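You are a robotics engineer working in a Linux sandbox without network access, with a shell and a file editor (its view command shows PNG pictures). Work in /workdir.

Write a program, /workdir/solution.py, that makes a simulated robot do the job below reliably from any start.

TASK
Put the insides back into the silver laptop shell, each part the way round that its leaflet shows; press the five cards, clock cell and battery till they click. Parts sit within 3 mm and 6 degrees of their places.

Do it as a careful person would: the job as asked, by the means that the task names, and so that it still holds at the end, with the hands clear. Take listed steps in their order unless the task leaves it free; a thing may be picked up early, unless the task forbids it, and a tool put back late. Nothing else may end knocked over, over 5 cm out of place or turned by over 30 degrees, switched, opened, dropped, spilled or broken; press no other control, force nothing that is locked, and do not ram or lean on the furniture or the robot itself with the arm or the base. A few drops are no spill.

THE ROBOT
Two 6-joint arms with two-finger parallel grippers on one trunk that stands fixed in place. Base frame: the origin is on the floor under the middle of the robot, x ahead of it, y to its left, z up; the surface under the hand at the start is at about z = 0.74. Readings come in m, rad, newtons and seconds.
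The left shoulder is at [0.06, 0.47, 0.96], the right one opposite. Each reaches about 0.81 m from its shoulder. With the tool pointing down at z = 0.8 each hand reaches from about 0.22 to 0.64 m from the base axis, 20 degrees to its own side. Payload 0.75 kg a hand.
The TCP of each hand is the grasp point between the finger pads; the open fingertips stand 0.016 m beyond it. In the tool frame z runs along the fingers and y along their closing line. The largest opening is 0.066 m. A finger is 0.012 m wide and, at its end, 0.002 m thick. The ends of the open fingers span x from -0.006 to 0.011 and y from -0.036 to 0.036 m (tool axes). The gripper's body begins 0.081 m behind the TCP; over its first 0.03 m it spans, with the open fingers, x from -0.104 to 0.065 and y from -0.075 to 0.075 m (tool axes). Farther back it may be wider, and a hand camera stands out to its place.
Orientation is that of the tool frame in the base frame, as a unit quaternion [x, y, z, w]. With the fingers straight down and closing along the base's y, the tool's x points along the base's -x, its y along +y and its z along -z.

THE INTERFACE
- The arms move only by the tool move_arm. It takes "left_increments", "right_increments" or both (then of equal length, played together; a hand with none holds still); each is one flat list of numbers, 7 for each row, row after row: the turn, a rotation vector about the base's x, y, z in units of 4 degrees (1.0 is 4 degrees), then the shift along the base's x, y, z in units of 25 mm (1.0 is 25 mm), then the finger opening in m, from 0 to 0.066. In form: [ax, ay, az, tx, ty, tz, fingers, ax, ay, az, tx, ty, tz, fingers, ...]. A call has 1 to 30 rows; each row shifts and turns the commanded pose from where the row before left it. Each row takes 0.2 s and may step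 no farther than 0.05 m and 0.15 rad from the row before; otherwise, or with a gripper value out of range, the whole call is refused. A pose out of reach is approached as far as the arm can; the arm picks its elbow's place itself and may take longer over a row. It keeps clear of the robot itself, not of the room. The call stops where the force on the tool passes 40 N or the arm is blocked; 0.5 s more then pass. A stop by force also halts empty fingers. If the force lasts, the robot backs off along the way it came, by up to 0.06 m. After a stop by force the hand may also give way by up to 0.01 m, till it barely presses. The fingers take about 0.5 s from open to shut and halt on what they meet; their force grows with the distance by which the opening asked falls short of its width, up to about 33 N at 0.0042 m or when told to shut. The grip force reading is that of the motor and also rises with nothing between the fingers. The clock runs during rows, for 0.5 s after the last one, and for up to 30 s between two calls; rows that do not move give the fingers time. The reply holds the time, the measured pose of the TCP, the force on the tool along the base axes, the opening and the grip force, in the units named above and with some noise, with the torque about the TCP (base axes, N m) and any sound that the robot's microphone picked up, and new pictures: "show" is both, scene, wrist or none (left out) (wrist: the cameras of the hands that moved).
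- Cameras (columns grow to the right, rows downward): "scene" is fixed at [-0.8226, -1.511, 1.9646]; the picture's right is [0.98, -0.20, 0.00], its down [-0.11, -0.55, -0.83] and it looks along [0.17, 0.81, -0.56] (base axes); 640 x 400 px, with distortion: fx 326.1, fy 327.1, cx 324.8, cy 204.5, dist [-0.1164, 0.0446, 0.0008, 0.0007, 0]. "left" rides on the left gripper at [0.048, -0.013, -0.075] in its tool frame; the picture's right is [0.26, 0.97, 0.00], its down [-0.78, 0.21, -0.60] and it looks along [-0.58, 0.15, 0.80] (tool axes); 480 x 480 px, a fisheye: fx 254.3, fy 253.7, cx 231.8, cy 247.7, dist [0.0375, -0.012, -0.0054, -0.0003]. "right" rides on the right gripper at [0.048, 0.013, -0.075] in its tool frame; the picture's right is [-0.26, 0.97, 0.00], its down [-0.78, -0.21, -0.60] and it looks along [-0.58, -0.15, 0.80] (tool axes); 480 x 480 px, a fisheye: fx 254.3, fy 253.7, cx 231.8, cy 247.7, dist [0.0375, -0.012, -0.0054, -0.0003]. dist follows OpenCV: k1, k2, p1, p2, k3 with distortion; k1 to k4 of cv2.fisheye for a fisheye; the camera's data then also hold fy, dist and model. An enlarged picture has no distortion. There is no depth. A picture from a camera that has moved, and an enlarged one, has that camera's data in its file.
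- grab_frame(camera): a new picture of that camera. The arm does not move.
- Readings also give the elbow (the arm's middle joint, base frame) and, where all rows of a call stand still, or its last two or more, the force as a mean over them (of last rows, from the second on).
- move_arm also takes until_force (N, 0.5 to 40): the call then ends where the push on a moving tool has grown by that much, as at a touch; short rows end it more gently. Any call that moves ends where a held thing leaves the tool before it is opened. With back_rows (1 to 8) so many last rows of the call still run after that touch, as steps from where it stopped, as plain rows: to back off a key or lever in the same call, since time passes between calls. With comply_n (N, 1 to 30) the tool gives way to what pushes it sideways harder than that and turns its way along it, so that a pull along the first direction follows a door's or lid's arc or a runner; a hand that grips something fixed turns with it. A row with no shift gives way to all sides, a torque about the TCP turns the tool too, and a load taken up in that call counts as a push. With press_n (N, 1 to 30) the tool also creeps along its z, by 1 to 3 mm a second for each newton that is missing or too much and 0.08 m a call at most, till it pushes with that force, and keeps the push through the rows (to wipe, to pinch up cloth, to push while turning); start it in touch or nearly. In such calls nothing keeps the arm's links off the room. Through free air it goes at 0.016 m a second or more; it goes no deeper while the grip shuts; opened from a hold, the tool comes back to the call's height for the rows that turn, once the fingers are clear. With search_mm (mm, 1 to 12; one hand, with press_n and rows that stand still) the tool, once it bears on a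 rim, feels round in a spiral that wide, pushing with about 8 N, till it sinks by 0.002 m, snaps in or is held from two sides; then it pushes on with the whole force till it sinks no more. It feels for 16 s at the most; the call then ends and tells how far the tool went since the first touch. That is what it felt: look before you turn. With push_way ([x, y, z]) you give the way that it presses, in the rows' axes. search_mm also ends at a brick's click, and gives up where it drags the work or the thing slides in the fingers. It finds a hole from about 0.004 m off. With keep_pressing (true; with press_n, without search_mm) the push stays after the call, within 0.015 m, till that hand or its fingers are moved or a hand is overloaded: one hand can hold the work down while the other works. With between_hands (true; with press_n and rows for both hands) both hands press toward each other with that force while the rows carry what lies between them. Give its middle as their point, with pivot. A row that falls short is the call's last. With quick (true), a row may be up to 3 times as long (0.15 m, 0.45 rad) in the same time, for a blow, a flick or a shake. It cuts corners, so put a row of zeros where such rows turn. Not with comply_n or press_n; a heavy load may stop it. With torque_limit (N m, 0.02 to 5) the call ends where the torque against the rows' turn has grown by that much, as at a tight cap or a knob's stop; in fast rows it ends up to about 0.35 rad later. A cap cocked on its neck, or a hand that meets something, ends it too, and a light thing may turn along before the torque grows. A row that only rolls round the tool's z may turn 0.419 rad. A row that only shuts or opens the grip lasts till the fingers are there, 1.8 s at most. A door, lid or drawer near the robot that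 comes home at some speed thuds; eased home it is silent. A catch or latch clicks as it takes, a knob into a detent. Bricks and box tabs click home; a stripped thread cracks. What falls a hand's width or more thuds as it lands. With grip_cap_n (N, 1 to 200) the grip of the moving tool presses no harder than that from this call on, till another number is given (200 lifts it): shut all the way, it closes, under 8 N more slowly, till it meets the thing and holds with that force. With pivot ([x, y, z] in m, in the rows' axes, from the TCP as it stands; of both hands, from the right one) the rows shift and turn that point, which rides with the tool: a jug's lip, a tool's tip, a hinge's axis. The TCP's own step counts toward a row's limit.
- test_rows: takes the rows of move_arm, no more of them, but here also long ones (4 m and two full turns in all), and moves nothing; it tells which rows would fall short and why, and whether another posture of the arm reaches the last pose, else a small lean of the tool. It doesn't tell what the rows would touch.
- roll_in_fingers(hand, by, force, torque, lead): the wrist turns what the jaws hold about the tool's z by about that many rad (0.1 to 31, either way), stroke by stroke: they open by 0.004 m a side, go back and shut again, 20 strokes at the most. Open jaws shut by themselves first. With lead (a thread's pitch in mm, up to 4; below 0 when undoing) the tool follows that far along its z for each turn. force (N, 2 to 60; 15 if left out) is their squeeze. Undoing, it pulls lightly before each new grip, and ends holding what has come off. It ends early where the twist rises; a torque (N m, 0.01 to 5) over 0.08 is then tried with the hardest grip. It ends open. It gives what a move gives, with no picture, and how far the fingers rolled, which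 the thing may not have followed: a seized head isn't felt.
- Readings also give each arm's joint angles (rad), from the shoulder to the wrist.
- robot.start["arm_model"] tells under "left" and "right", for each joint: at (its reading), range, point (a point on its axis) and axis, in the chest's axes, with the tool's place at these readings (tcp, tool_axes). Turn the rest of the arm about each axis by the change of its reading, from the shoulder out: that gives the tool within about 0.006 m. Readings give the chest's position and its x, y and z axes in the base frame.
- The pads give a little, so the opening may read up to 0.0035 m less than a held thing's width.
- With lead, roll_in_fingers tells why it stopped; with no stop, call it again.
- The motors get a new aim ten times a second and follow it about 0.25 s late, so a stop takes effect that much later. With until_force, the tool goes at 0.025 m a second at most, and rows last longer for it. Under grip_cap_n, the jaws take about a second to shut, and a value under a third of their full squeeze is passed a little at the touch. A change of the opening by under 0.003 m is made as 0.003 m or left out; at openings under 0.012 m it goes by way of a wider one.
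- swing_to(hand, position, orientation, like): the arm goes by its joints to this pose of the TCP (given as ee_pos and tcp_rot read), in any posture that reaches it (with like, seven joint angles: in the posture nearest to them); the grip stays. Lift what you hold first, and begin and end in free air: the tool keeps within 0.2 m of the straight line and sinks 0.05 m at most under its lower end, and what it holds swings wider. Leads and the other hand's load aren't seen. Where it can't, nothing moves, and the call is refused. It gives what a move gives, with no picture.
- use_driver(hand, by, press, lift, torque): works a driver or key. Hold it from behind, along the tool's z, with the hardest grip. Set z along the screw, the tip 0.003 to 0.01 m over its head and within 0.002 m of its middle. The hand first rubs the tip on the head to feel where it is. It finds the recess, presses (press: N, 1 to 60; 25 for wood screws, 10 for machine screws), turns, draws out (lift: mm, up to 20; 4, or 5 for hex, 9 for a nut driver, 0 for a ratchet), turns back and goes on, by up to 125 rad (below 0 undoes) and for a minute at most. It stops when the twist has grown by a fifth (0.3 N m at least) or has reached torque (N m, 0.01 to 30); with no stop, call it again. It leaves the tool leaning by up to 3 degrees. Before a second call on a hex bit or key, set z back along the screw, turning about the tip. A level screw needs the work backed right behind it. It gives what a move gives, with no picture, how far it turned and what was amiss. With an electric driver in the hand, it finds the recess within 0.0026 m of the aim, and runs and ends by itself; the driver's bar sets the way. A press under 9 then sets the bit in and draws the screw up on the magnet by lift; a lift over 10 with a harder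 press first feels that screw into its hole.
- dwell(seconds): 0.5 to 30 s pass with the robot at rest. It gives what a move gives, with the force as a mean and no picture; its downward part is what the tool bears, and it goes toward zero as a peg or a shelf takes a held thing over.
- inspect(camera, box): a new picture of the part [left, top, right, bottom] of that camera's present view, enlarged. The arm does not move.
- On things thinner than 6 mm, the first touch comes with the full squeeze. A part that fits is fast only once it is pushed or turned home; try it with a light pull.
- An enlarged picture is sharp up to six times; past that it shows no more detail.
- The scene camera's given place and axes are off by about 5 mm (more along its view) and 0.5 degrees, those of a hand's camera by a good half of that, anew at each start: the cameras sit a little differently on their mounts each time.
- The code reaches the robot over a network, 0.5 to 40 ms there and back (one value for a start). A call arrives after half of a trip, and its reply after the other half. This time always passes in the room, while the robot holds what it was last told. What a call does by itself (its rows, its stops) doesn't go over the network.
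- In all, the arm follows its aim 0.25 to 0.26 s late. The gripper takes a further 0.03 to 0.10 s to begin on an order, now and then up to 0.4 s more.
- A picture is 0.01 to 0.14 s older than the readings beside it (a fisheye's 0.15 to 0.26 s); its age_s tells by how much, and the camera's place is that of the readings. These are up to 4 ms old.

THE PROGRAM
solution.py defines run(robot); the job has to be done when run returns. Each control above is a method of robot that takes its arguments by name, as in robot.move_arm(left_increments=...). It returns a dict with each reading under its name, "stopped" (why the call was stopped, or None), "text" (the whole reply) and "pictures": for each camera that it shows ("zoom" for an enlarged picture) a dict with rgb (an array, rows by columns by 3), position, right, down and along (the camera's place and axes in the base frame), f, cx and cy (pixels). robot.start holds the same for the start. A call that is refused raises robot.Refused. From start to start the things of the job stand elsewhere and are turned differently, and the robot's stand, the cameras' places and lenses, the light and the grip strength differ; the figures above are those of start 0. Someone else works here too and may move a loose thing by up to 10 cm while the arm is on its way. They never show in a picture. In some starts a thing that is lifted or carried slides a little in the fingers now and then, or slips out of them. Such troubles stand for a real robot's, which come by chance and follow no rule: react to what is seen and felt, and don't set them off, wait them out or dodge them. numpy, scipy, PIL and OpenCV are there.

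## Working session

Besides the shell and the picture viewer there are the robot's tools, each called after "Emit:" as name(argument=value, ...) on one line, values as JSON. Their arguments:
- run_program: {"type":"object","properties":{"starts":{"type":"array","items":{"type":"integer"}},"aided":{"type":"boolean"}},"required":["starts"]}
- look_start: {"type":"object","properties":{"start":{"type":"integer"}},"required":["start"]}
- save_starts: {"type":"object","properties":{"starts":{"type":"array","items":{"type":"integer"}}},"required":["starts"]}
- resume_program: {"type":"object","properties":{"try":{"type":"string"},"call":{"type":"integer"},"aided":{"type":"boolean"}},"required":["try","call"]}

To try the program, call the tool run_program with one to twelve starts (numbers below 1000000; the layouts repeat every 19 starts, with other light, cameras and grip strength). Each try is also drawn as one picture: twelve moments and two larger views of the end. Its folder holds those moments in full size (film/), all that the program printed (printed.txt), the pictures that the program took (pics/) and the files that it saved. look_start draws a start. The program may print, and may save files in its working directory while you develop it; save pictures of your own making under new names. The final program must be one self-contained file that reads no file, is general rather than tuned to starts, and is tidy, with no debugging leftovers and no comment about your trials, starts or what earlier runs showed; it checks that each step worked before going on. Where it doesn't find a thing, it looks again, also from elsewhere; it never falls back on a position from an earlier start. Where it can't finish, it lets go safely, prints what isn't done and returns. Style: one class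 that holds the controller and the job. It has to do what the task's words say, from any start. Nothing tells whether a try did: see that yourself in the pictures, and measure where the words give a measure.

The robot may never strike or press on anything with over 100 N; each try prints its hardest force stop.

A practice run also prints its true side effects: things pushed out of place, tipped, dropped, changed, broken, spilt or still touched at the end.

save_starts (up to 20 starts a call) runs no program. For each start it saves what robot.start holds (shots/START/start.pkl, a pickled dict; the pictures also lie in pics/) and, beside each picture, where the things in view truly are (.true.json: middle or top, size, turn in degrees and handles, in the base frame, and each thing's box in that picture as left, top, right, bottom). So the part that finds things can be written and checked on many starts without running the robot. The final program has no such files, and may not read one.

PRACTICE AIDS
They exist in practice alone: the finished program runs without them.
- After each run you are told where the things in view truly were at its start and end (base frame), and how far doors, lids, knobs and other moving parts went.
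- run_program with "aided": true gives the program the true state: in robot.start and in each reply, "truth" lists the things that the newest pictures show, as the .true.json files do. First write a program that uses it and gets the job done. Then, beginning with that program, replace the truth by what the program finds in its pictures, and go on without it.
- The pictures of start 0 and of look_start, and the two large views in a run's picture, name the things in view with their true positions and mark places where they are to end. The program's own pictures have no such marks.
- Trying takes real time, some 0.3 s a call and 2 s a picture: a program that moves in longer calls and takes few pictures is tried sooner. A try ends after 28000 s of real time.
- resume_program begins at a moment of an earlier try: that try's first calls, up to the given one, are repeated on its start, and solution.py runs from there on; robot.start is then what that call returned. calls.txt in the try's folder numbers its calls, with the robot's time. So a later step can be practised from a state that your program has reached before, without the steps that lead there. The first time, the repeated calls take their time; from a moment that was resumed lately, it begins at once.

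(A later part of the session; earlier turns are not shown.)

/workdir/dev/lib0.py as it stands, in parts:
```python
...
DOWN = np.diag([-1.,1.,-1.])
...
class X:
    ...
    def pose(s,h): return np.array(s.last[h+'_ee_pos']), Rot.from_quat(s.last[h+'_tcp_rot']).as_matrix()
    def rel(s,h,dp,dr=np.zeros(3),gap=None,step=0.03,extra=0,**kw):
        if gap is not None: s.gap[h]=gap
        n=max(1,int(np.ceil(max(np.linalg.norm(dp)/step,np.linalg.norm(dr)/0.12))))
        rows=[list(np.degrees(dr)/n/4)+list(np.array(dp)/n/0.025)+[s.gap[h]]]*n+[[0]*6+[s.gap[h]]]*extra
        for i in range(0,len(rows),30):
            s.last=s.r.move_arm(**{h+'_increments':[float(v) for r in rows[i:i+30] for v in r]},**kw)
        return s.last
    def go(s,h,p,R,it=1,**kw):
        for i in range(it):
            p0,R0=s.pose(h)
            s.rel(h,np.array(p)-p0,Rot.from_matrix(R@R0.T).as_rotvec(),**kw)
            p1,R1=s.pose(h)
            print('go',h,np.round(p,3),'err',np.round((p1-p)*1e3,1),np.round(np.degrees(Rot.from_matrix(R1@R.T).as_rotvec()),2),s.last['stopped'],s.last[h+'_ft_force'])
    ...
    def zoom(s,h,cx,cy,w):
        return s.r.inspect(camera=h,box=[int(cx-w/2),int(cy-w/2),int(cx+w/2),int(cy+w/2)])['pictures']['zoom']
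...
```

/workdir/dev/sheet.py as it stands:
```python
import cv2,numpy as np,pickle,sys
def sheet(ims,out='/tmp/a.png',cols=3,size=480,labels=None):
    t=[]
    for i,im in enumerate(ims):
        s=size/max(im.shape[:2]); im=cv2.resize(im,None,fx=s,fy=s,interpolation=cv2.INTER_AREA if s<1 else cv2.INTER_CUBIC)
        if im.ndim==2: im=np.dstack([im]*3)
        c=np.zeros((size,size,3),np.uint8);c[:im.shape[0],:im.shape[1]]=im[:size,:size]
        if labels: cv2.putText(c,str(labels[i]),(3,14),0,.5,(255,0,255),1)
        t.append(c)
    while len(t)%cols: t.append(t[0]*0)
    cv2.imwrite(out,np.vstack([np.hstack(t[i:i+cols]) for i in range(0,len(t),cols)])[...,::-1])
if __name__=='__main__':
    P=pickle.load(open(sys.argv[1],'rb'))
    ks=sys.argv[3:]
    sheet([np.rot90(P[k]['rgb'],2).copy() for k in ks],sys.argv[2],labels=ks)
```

View /tmp/a.png

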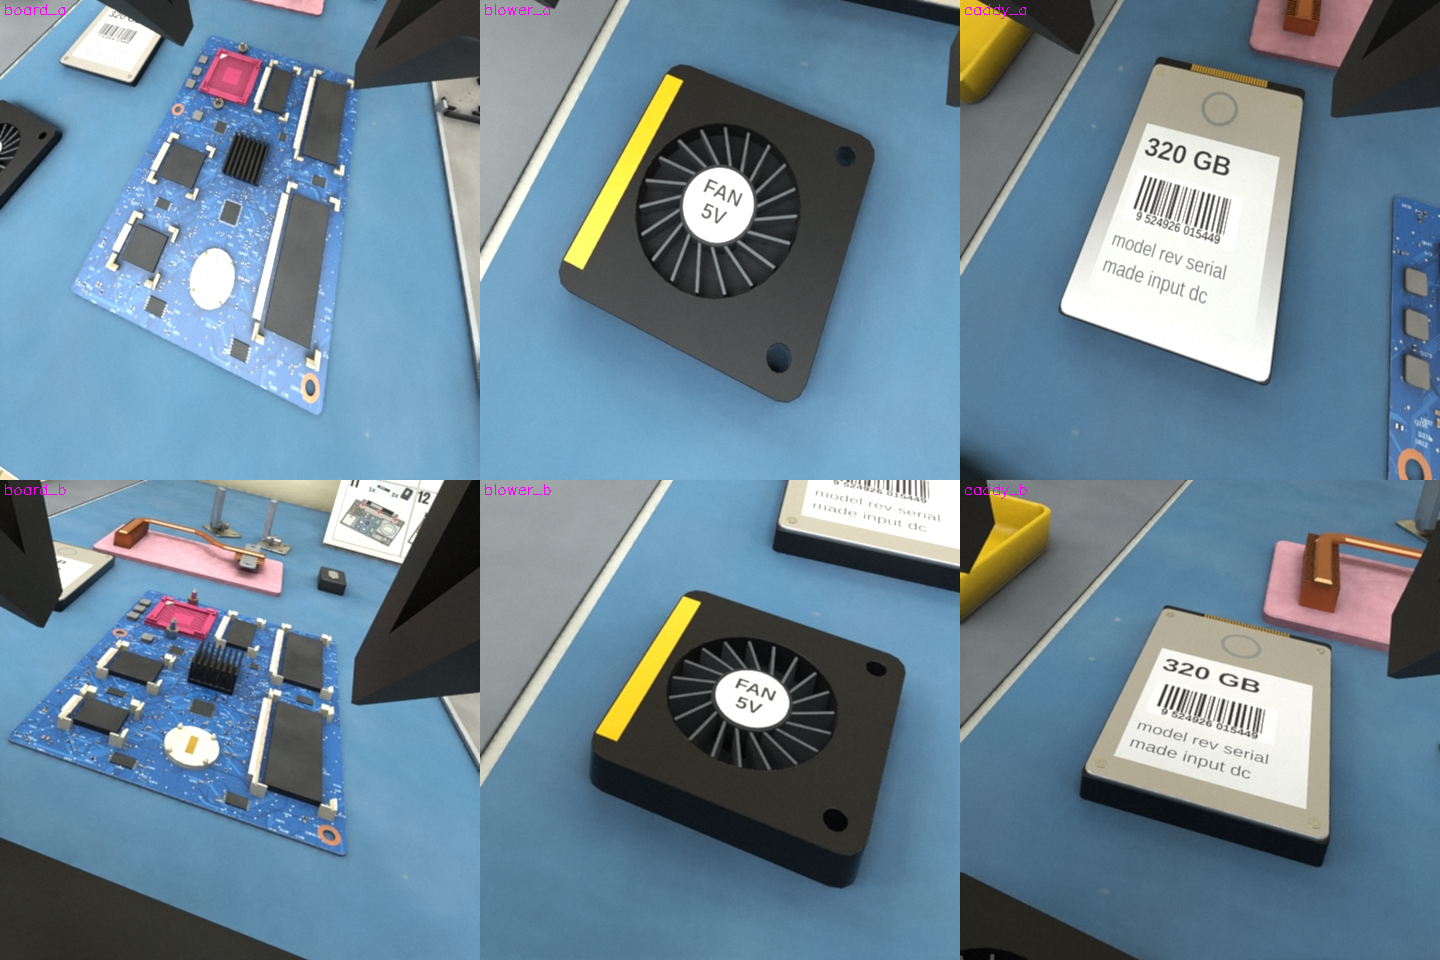

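View /tmp/b.png

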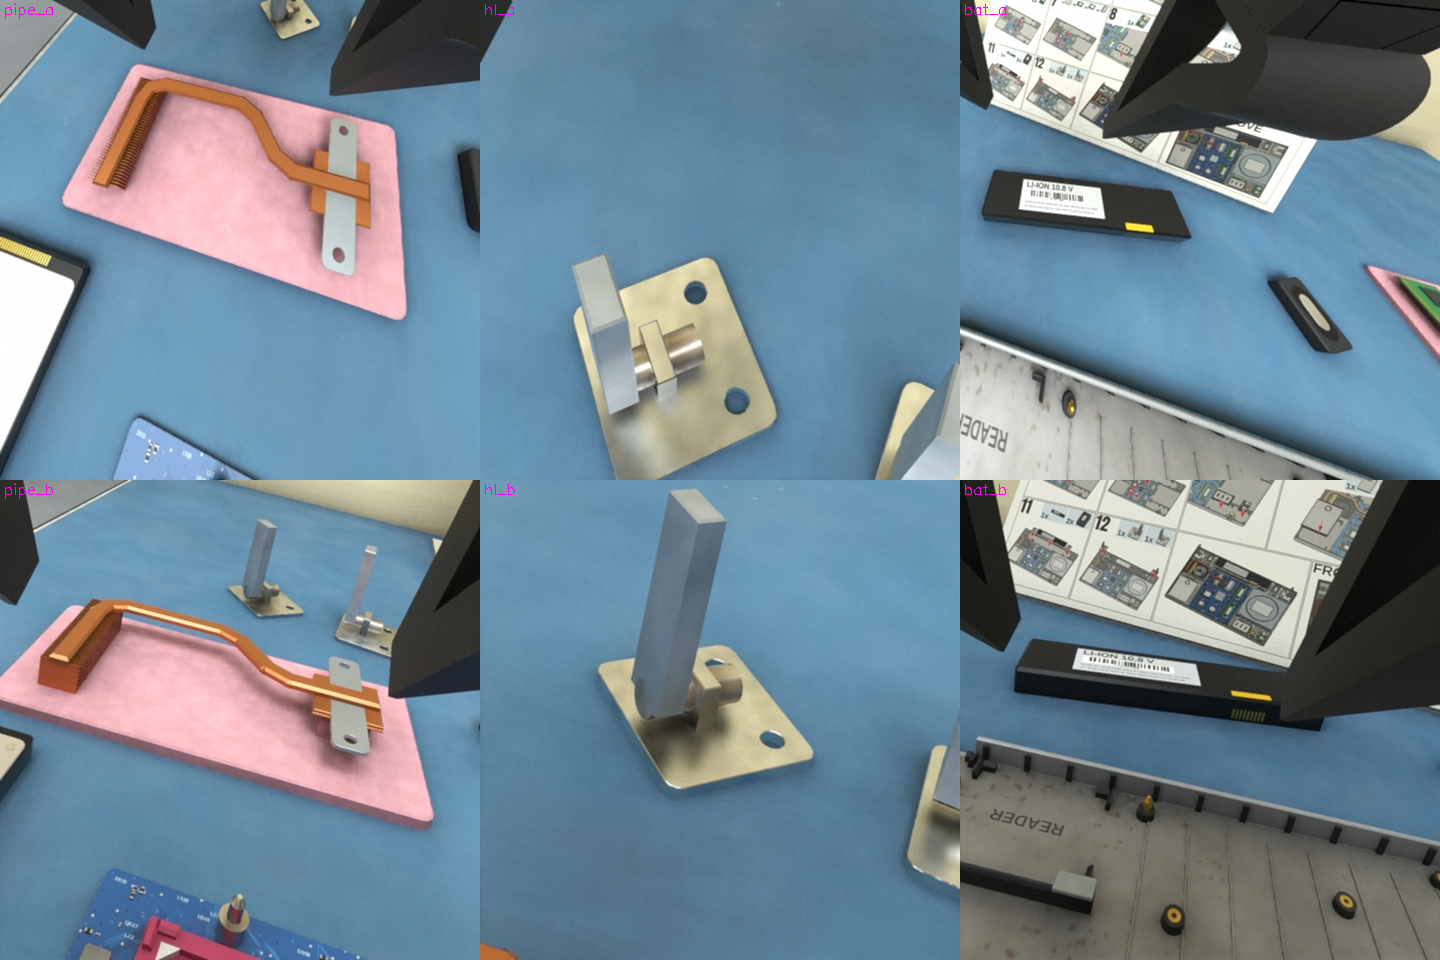

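View /tmp/c.png

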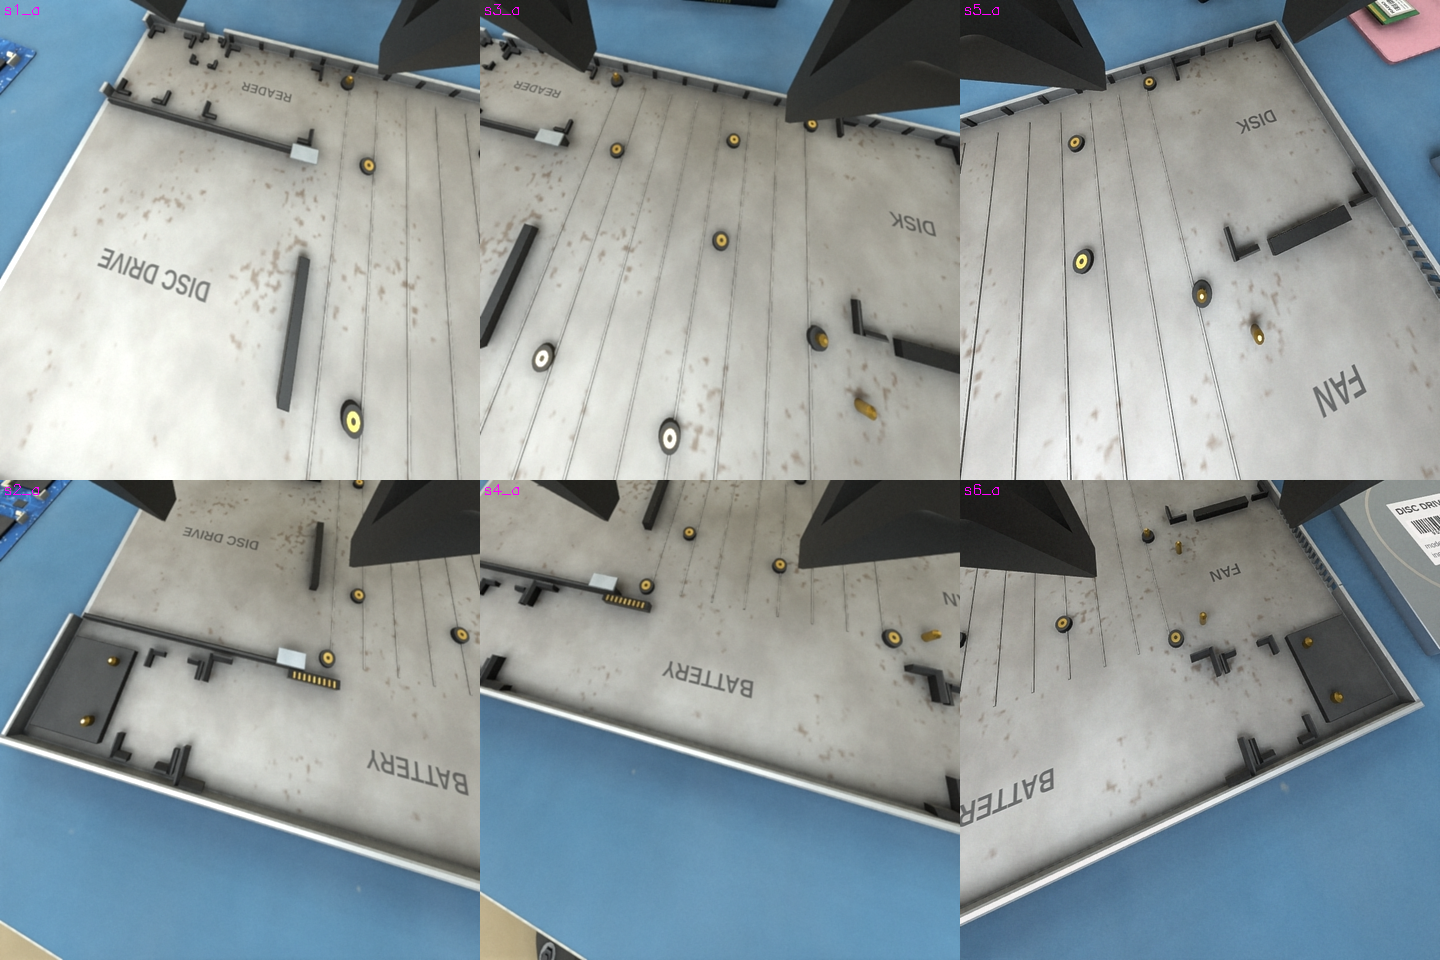

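```bash
cd /workdir; python3 dev/sheet.py runs/007_start0/P.pkl /tmp/a.png drive_a reader_a port_a drive_b reader_b port_b
python3 dev/sheet.py runs/007_start0/P.pkl /tmp/b.png jack_a chip_a mem1_a jack_b chip_b mem1_b
python3 dev/sheet.py runs/007_start0/P.pkl /tmp/c.png radio_a modem_a cell_a radio_b sto_b cell_b
```

```text
(no output)
```

View /tmp/a.png

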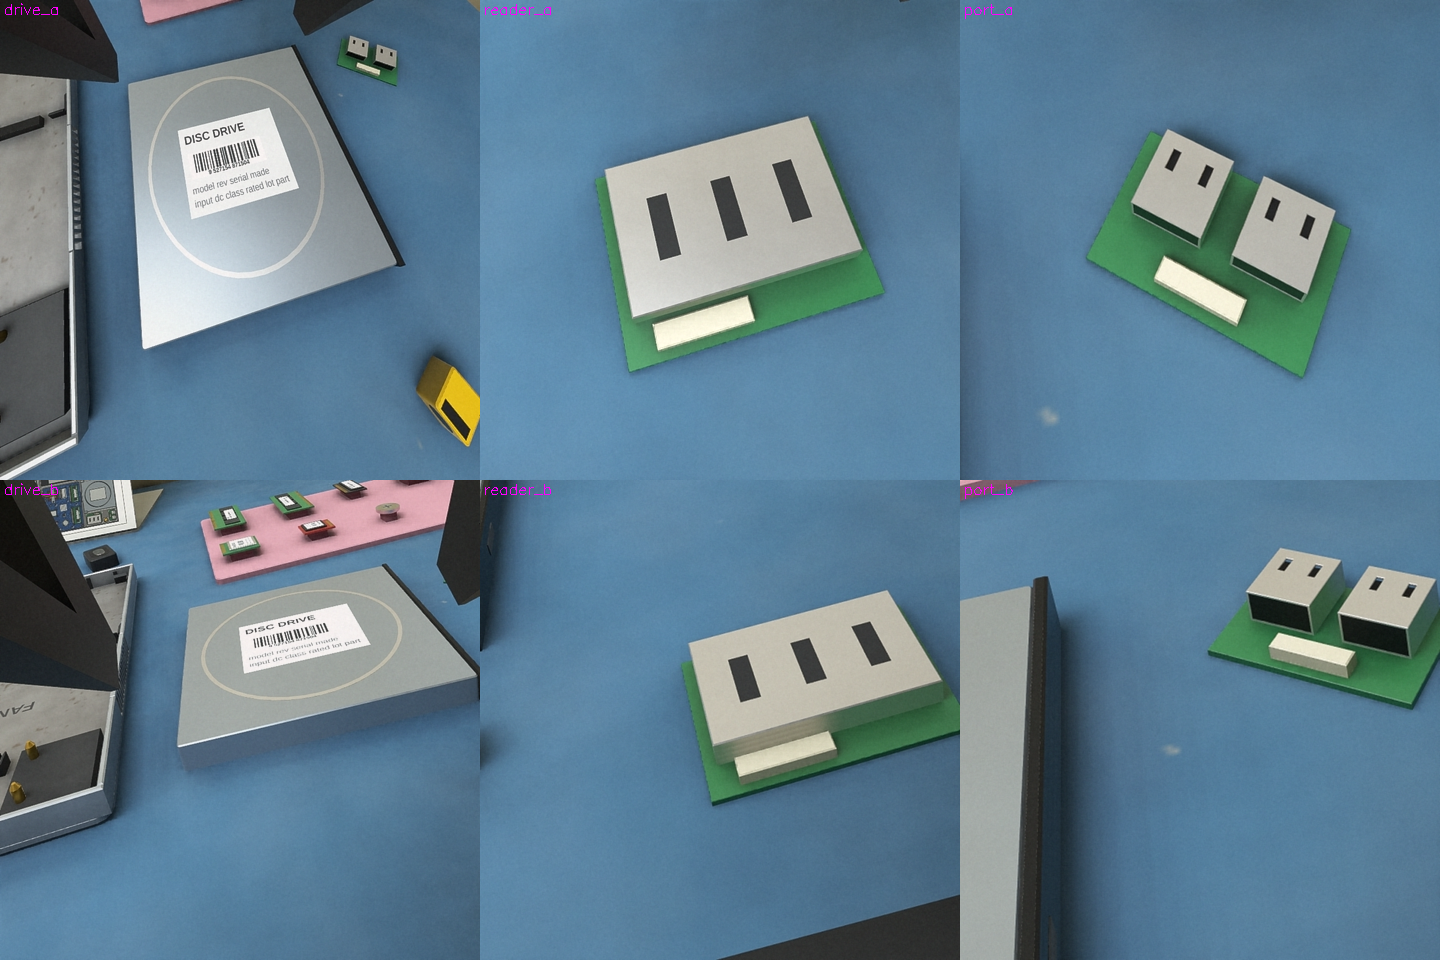

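View /tmp/b.png

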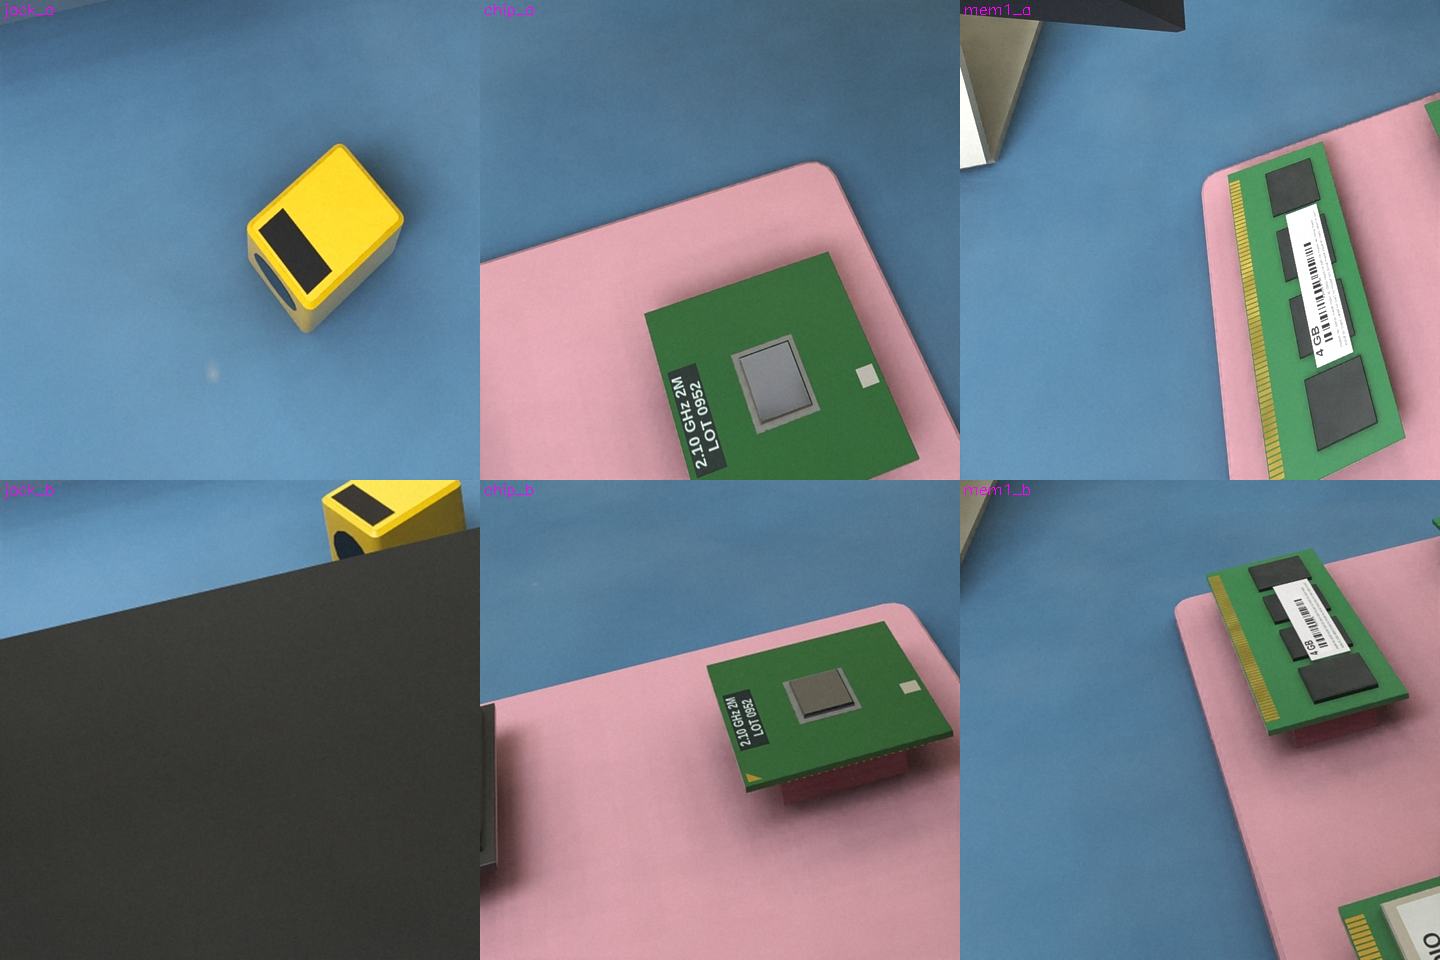

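View /tmp/c.png

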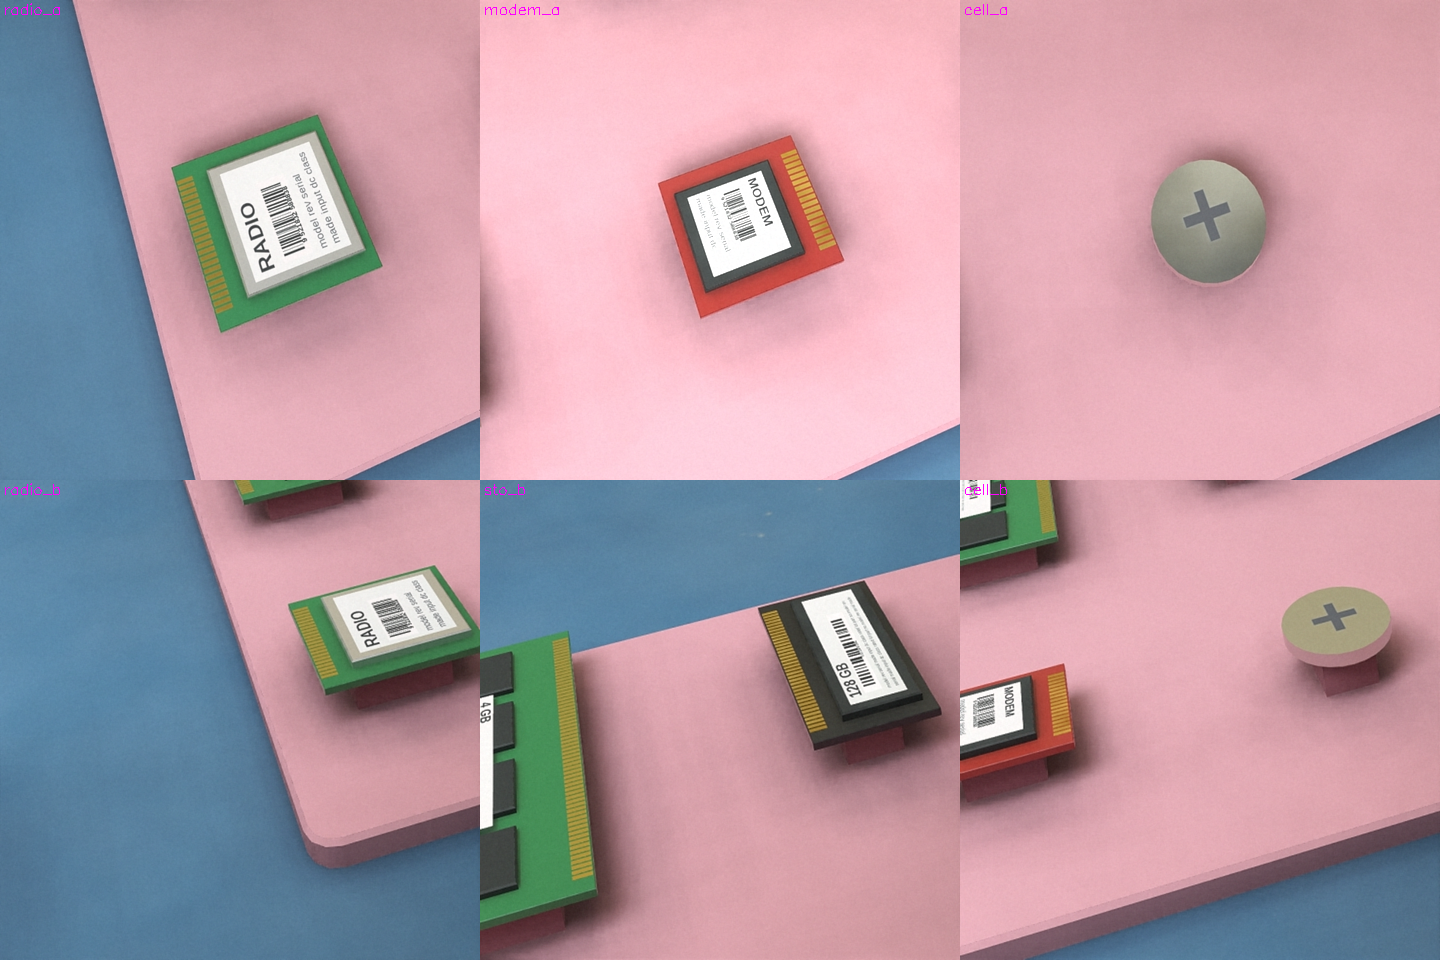

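```bash
cd /workdir; stat -c '%y %n' runs/007_start0/solution.py runs/007_start0/P.pkl runs/007_start0/film.png; ls -l --time-style=full-iso runs/007_start0/pics/*.png | awk '{print $7}' | cut -c1-12 | tr '\n' ' '; python3 -c "
import sys;sys.path.insert(0,'dev')
from sheet import *
ims=[];lab=[]
for s in range(2,14):
    d=pickle.load(open(f'shots/{s}/start.pkl','rb'))
    a=np.hstack([np.rot90(d['pictures'][h]['rgb'],2) for h in('left','right')])
    ims.append(cv2.resize(a,None,fx=.55,fy=.55,interpolation=cv2.INTER_AREA))
cv2.imwrite('/tmp/a.png',np.vstack([np.hstack(ims[i:i+3]) for i in range(0,12,3)])[...,::-1])
"
```

```text
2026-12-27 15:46:49.604706174 +0000 runs/007_start0/solution.py
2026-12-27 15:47:41.883555685 +0000 runs/007_start0/P.pkl
1970-01-01 00:00:00.000000000 +0000 runs/007_start0/film.png
00:00:00.000 00:00:00.000 00:00:00.000 00:00:00.000 00:00:00.000 00:00:00.000 00:00:00.000 00:00:00.000 00:00:00.000 00:00:00.000 00:00:00.000 00:00:00.000 00:00:00.000 00:00:00.000 00:00:00.000 00:00:00.000 00:00:00.000 00:00:00.000 00:00:00.000 00:00:00.000 00:00:00.000 00:00:00.000 00:00:00.000 00:00:00.000 00:00:00.000 00:00:00.000 00:00:00.000 00:00:00.000 00:00:00.000 00:00:00.000 00:00:00.000 00:00:00.000 00:00:00.000 00:00:00.000 00:00:00.000 00:00:00.000 00:00:00.000 00:00:00.000 00:00:00.000 00:00:00.000 00:00:00.000 00:00:00.000 00:00:00.000 00:00:00.000 00:00:00.000 00:00:00.000 00:00:00.000 
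```

View /tmp/a.png

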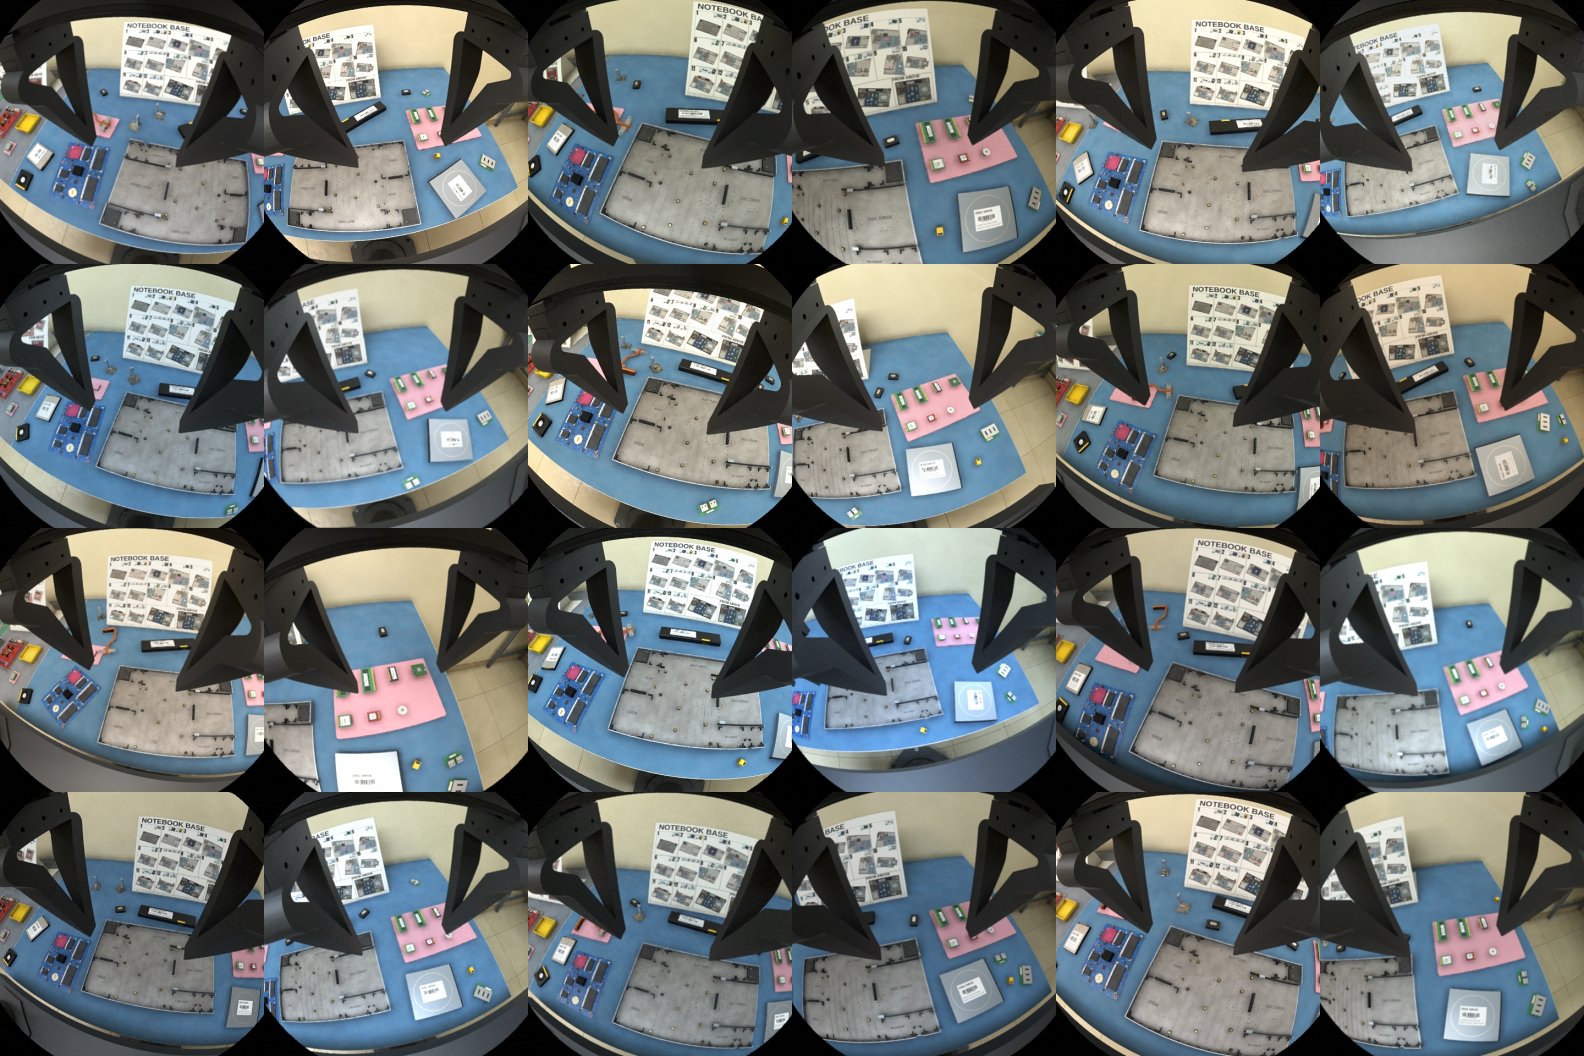

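```bash
cd /workdir; cat > dev/e4.py <<'EOF'
def run(robot):
    x=X(robot)
    x.go('right',[0.30,-0.4,1.03],DOWN,it=1)
    h='left'
    x.go(h,[0.40,0.10,0.82],DOWN,it=2)
    log=[]
    def rec(tag,pic=True):
        p,R=x.pose(h)
        z=x.zoom(h,232,130,200) if pic else None
        log.append((tag,dict((k,v) for k,v in x.last.items() if k!='pictures'),z))
        print(tag,np.round((p-p0)*1e3,1),np.round(np.degrees(Rot.from_matrix(R@DOWN.T).as_rotvec()),2),x.last[h+'_joint angles'],x.last[h+'_ft_force'],x.last['clock'])
    p0=x.pose(h)[0]
    for i in range(4):
        x.rel(h,np.zeros(3),extra=1);rec('zero')
    for ax in range(3):
        for s,n in ((1,6),(-1,10),(1,4)):
            for i in range(n):
                d=np.zeros(3);d[ax]=s*0.002
                x.rel(h,d,extra=1);rec('xyz'[ax]+'%+d'%s)
    pickle.dump(log,open('P.pkl','wb'))
EOF
cat dev/lib0.py dev/e4.py > solution.py
```

```text
(no output)
```

Emit:
run_program(starts=[0])

```text
start 0: the program ran to its end; ended at 66 s after 131 calls; force stops 0; side effects: none; picture: runs/008_start0/film.png
truly, at the start (base frame, m): silver laptop shell middle [0.413, 0.029, 0.749], turned 96.0 degrees; blue main board middle [0.376, 0.353, 0.748], turned -89.0 degrees; black blower middle [0.321, 0.521, 0.745], turned -95.0 degrees; disk caddy middle [0.444, 0.5, 0.745], turned -87.0 degrees; slim disc drive middle [0.39, -0.257, 0.747], turned -90.0 degrees; card reader middle [0.283, -0.407, 0.744], turned 92.0 degrees; small port board middle [0.433, -0.375, 0.744], turned -38.0 degrees; yellow charging jack middle [0.287, -0.315, 0.747], turned -154.0 degrees; small speaker middle [0.588, 0.287, 0.746], turned -88.0 degrees; left lid hinge middle [0.673, 0.413, 0.766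], turned -49.0 degrees; small speaker middle [0.616, -0.101, 0.746], turned -66.0 degrees; right lid hinge middle [0.666, 0.35, 0.766], turned 83.0 degrees; copper heat pipe middle [0.56, 0.419, 0.753], turned -86.0 degrees; dual core chip middle [0.657, -0.416, 0.755], turned 5.0 degrees; long battery block middle [0.629, 0.092, 0.749], turned -76.0 degrees; memory card middle [0.639, -0.221, 0.754], turned -85.0 degrees
truly, at the end (base frame, m): silver laptop shell middle [0.413, 0.029, 0.749], turned 96.0 degrees; blue main board middle [0.376, 0.353, 0.748], turned -89.0 degrees; black blower middle [0.321, 0.521, 0.745], turned -95.0 degrees; disk caddy middle [0.444, 0.5, 0.745], turned -87.0 degrees; slim disc drive middle [0.39, -0.257, 0.747], turned -90.0 degrees; card reader middle [0.283, -0.407, 0.744], turned 92.0 degrees; small port board middle [0.433, -0.375, 0.744], turned -38.0 degrees; yellow charging jack middle [0.287, -0.315, 0.747], turned -154.0 degrees; small speaker middle [0.588, 0.287, 0.746], turned -88.0 degrees; left lid hinge middle [0.673, 0.413, 0.766], turned -49.0 degrees; right lid hinge middle [0.666, 0.35, 0.766], turned 83.0 degrees; copper heat pipe middle [0.56, 0.419, 0.753], turned -86.0 degrees; dual core chip middle [0.657, -0.416, 0.755], turned 5.0 degrees; long battery block middle [0.629, 0.092, 0.749], turned -76.0 degrees; memory card middle [0.639, -0.221, 0.754], turned -85.0 degrees; memory card middle [0.645, -0.286, 0.754], turned 95.0 degrees
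-1.0, 2.4] 44.3
y+1 [ 4.  -6.3  0. ] [-0.46 -0.46  0.  ] [0.829, 0.7, 0.0, 1.326, 0.0, 1.105, 0.827] [3.9, -4.3, 2.0] 45.3
y+1 [ 2.8 -4.7 -2.2] [-0.34 -0.34  0.  ] [0.829, 0.7, 0.0, 1.335, 0.0, 1.1, 0.827] [5.2, -6.1, -0.6] 46.2
y+1 [ 1.5 -1.9 -5.4] [0.   0.   0.11] [0.826, 0.7, 0.0, 1.347, 0.0, 1.096, 0.827] [4.0, -6.3, -1.3] 47.2
z+1 [ 1.1 -1.4 -5.4] [0.11 0.11 0.11] [0.826, 0.698, 0.0, 1.347, 0.0, 1.098, 0.827] [3.1, -4.8, -2.6] 48.1
z+1 [ 1.  -1.2 -5.1] [0.11 0.11 0.11] [0.826, 0.698, 0.0, 1.347, 0.0, 1.1, 0.827] [5.1, -6.0, -2.3] 49.1
z+1 [ 0.4 -0.3 -4.6] [0.34 0.34 0.11] [0.826, 0.698, 0.0, 1.347, 0.0, 1.105, 0.827] [3.3, -6.2, -4.7] 50.1
z+1 [ 0.3  0.1 -3. ] [0.46 0.34 0.11] [0.826, 0.695, 0.0, 1.347, 0.0, 1.108, 0.827] [4.3, -6.0, -4.5] 51.0
z+1 [ 0.1  0.2 -1.4] [0.34 0.46 0.11] [0.826, 0.691, 0.0, 1.347, 0.0, 1.112, 0.827] [3.8, -5.6, -4.7] 52.0
z+1 [-0.2  0.5  1.2] [0.34 0.46 0.11] [0.826, 0.686, 0.0, 1.347, 0.0, 1.119, 0.826] [3.2, -5.1, -4.2] 53.0
z-1 [-0.1  0.5  1.4] [0.34 0.46 0.11] [0.826, 0.686, 0.0, 1.347, 0.0, 1.119, 0.826] [0.7, -1.9, -3.0] 53.9
z-1 [ 0.7 -0.1  1.5] [0.23 0.23 0.11] [0.826, 0.686, 0.0, 1.347, 0.0, 1.115, 0.826] [0.5, -2.3, -1.5] 54.9
z-1 [ 1.1 -1.   1.8] [0.   0.   0.11] [0.826, 0.686, 0.0, 1.347, 0.0, 1.112, 0.826] [0.2, -0.5, -0.7] 55.8
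z-1 [ 1.6 -1.5  1.8] [-0.11 -0.11  0.11] [0.826, 0.686, 0.0, 1.347, 0.0, 1.108, 0.826] [-1.3, -0.5, -0.8] 56.8
z-1 [ 2.4 -1.9  1.7] [-0.23 -0.23  0.11] [0.826, 0.686, 0.0, 1.347, 0.0, 1.103, 0.826] [-0.1, -1.8, 0.9] 57.8
z-1 [ 2.9 -2.6  1.9] [-0.46 -0.46  0.11] [0.826, 0.686, 0.0, 1.347, 0.0, 1.098, 0.826] [-0.3, -0.9, 1.3] 58.7
z-1 [ 3.6 -3.1  1.3] [-0.69 -0.69  0.11] [0.826, 0.686, 0.0, 1.349, 0.0, 1.091, 0.826] [0.6, -2.7, 2.2] 59.7
z-1 [ 4.1 -3.5  0.8] [-0.92 -0.8   0.11] [0.826, 0.686, 0.0, 1.351, 0.0, 1.086, 0.826] [1.1, -1.7, 3.8] 60.6
z-1 [ 4.1 -3.5 -0.9] [-0.92 -0.8   0.11] [0.826, 0.689, 0.0, 1.351, 0.0, 1.082, 0.826] [0.8, -1.4, 3.2] 61.6
z-1 [ 4.1 -3.6 -2.4] [-0.92 -0.8   0.11] [0.824, 0.691, 0.0, 1.351, 0.0, 1.079, 0.826] [1.7, -1.6, 3.3] 62.5
z+1 [ 3.5 -2.5 -3.5] [-0.8  -0.69  0.11] [0.824, 0.691, 0.0, 1.354, 0.0, 1.079, 0.826] [1.1, -0.9, 1.2] 63.5
z+1 [ 2.7 -1.7 -3.5] [-0.46 -0.34  0.11] [0.824, 0.691, 0.0, 1.354, 0.0, 1.084, 0.826] [-0.2, 0.0, 0.0] 64.5
z+1 [ 2.3 -1.2 -3.5] [-0.46 -0.34  0.11] [0.824, 0.693, 0.0, 1.354, 0.0, 1.087, 0.826] [-1.4, 2.1, -0.2] 65.4
z+1 [ 2.2 -0.8 -3.6] [-0.34 -0.23  0.11] [0.824, 0.691, 0.0, 1.354, 0.0, 1.089, 0.826] [2.3, -2.7, -1.1] 66.4
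```

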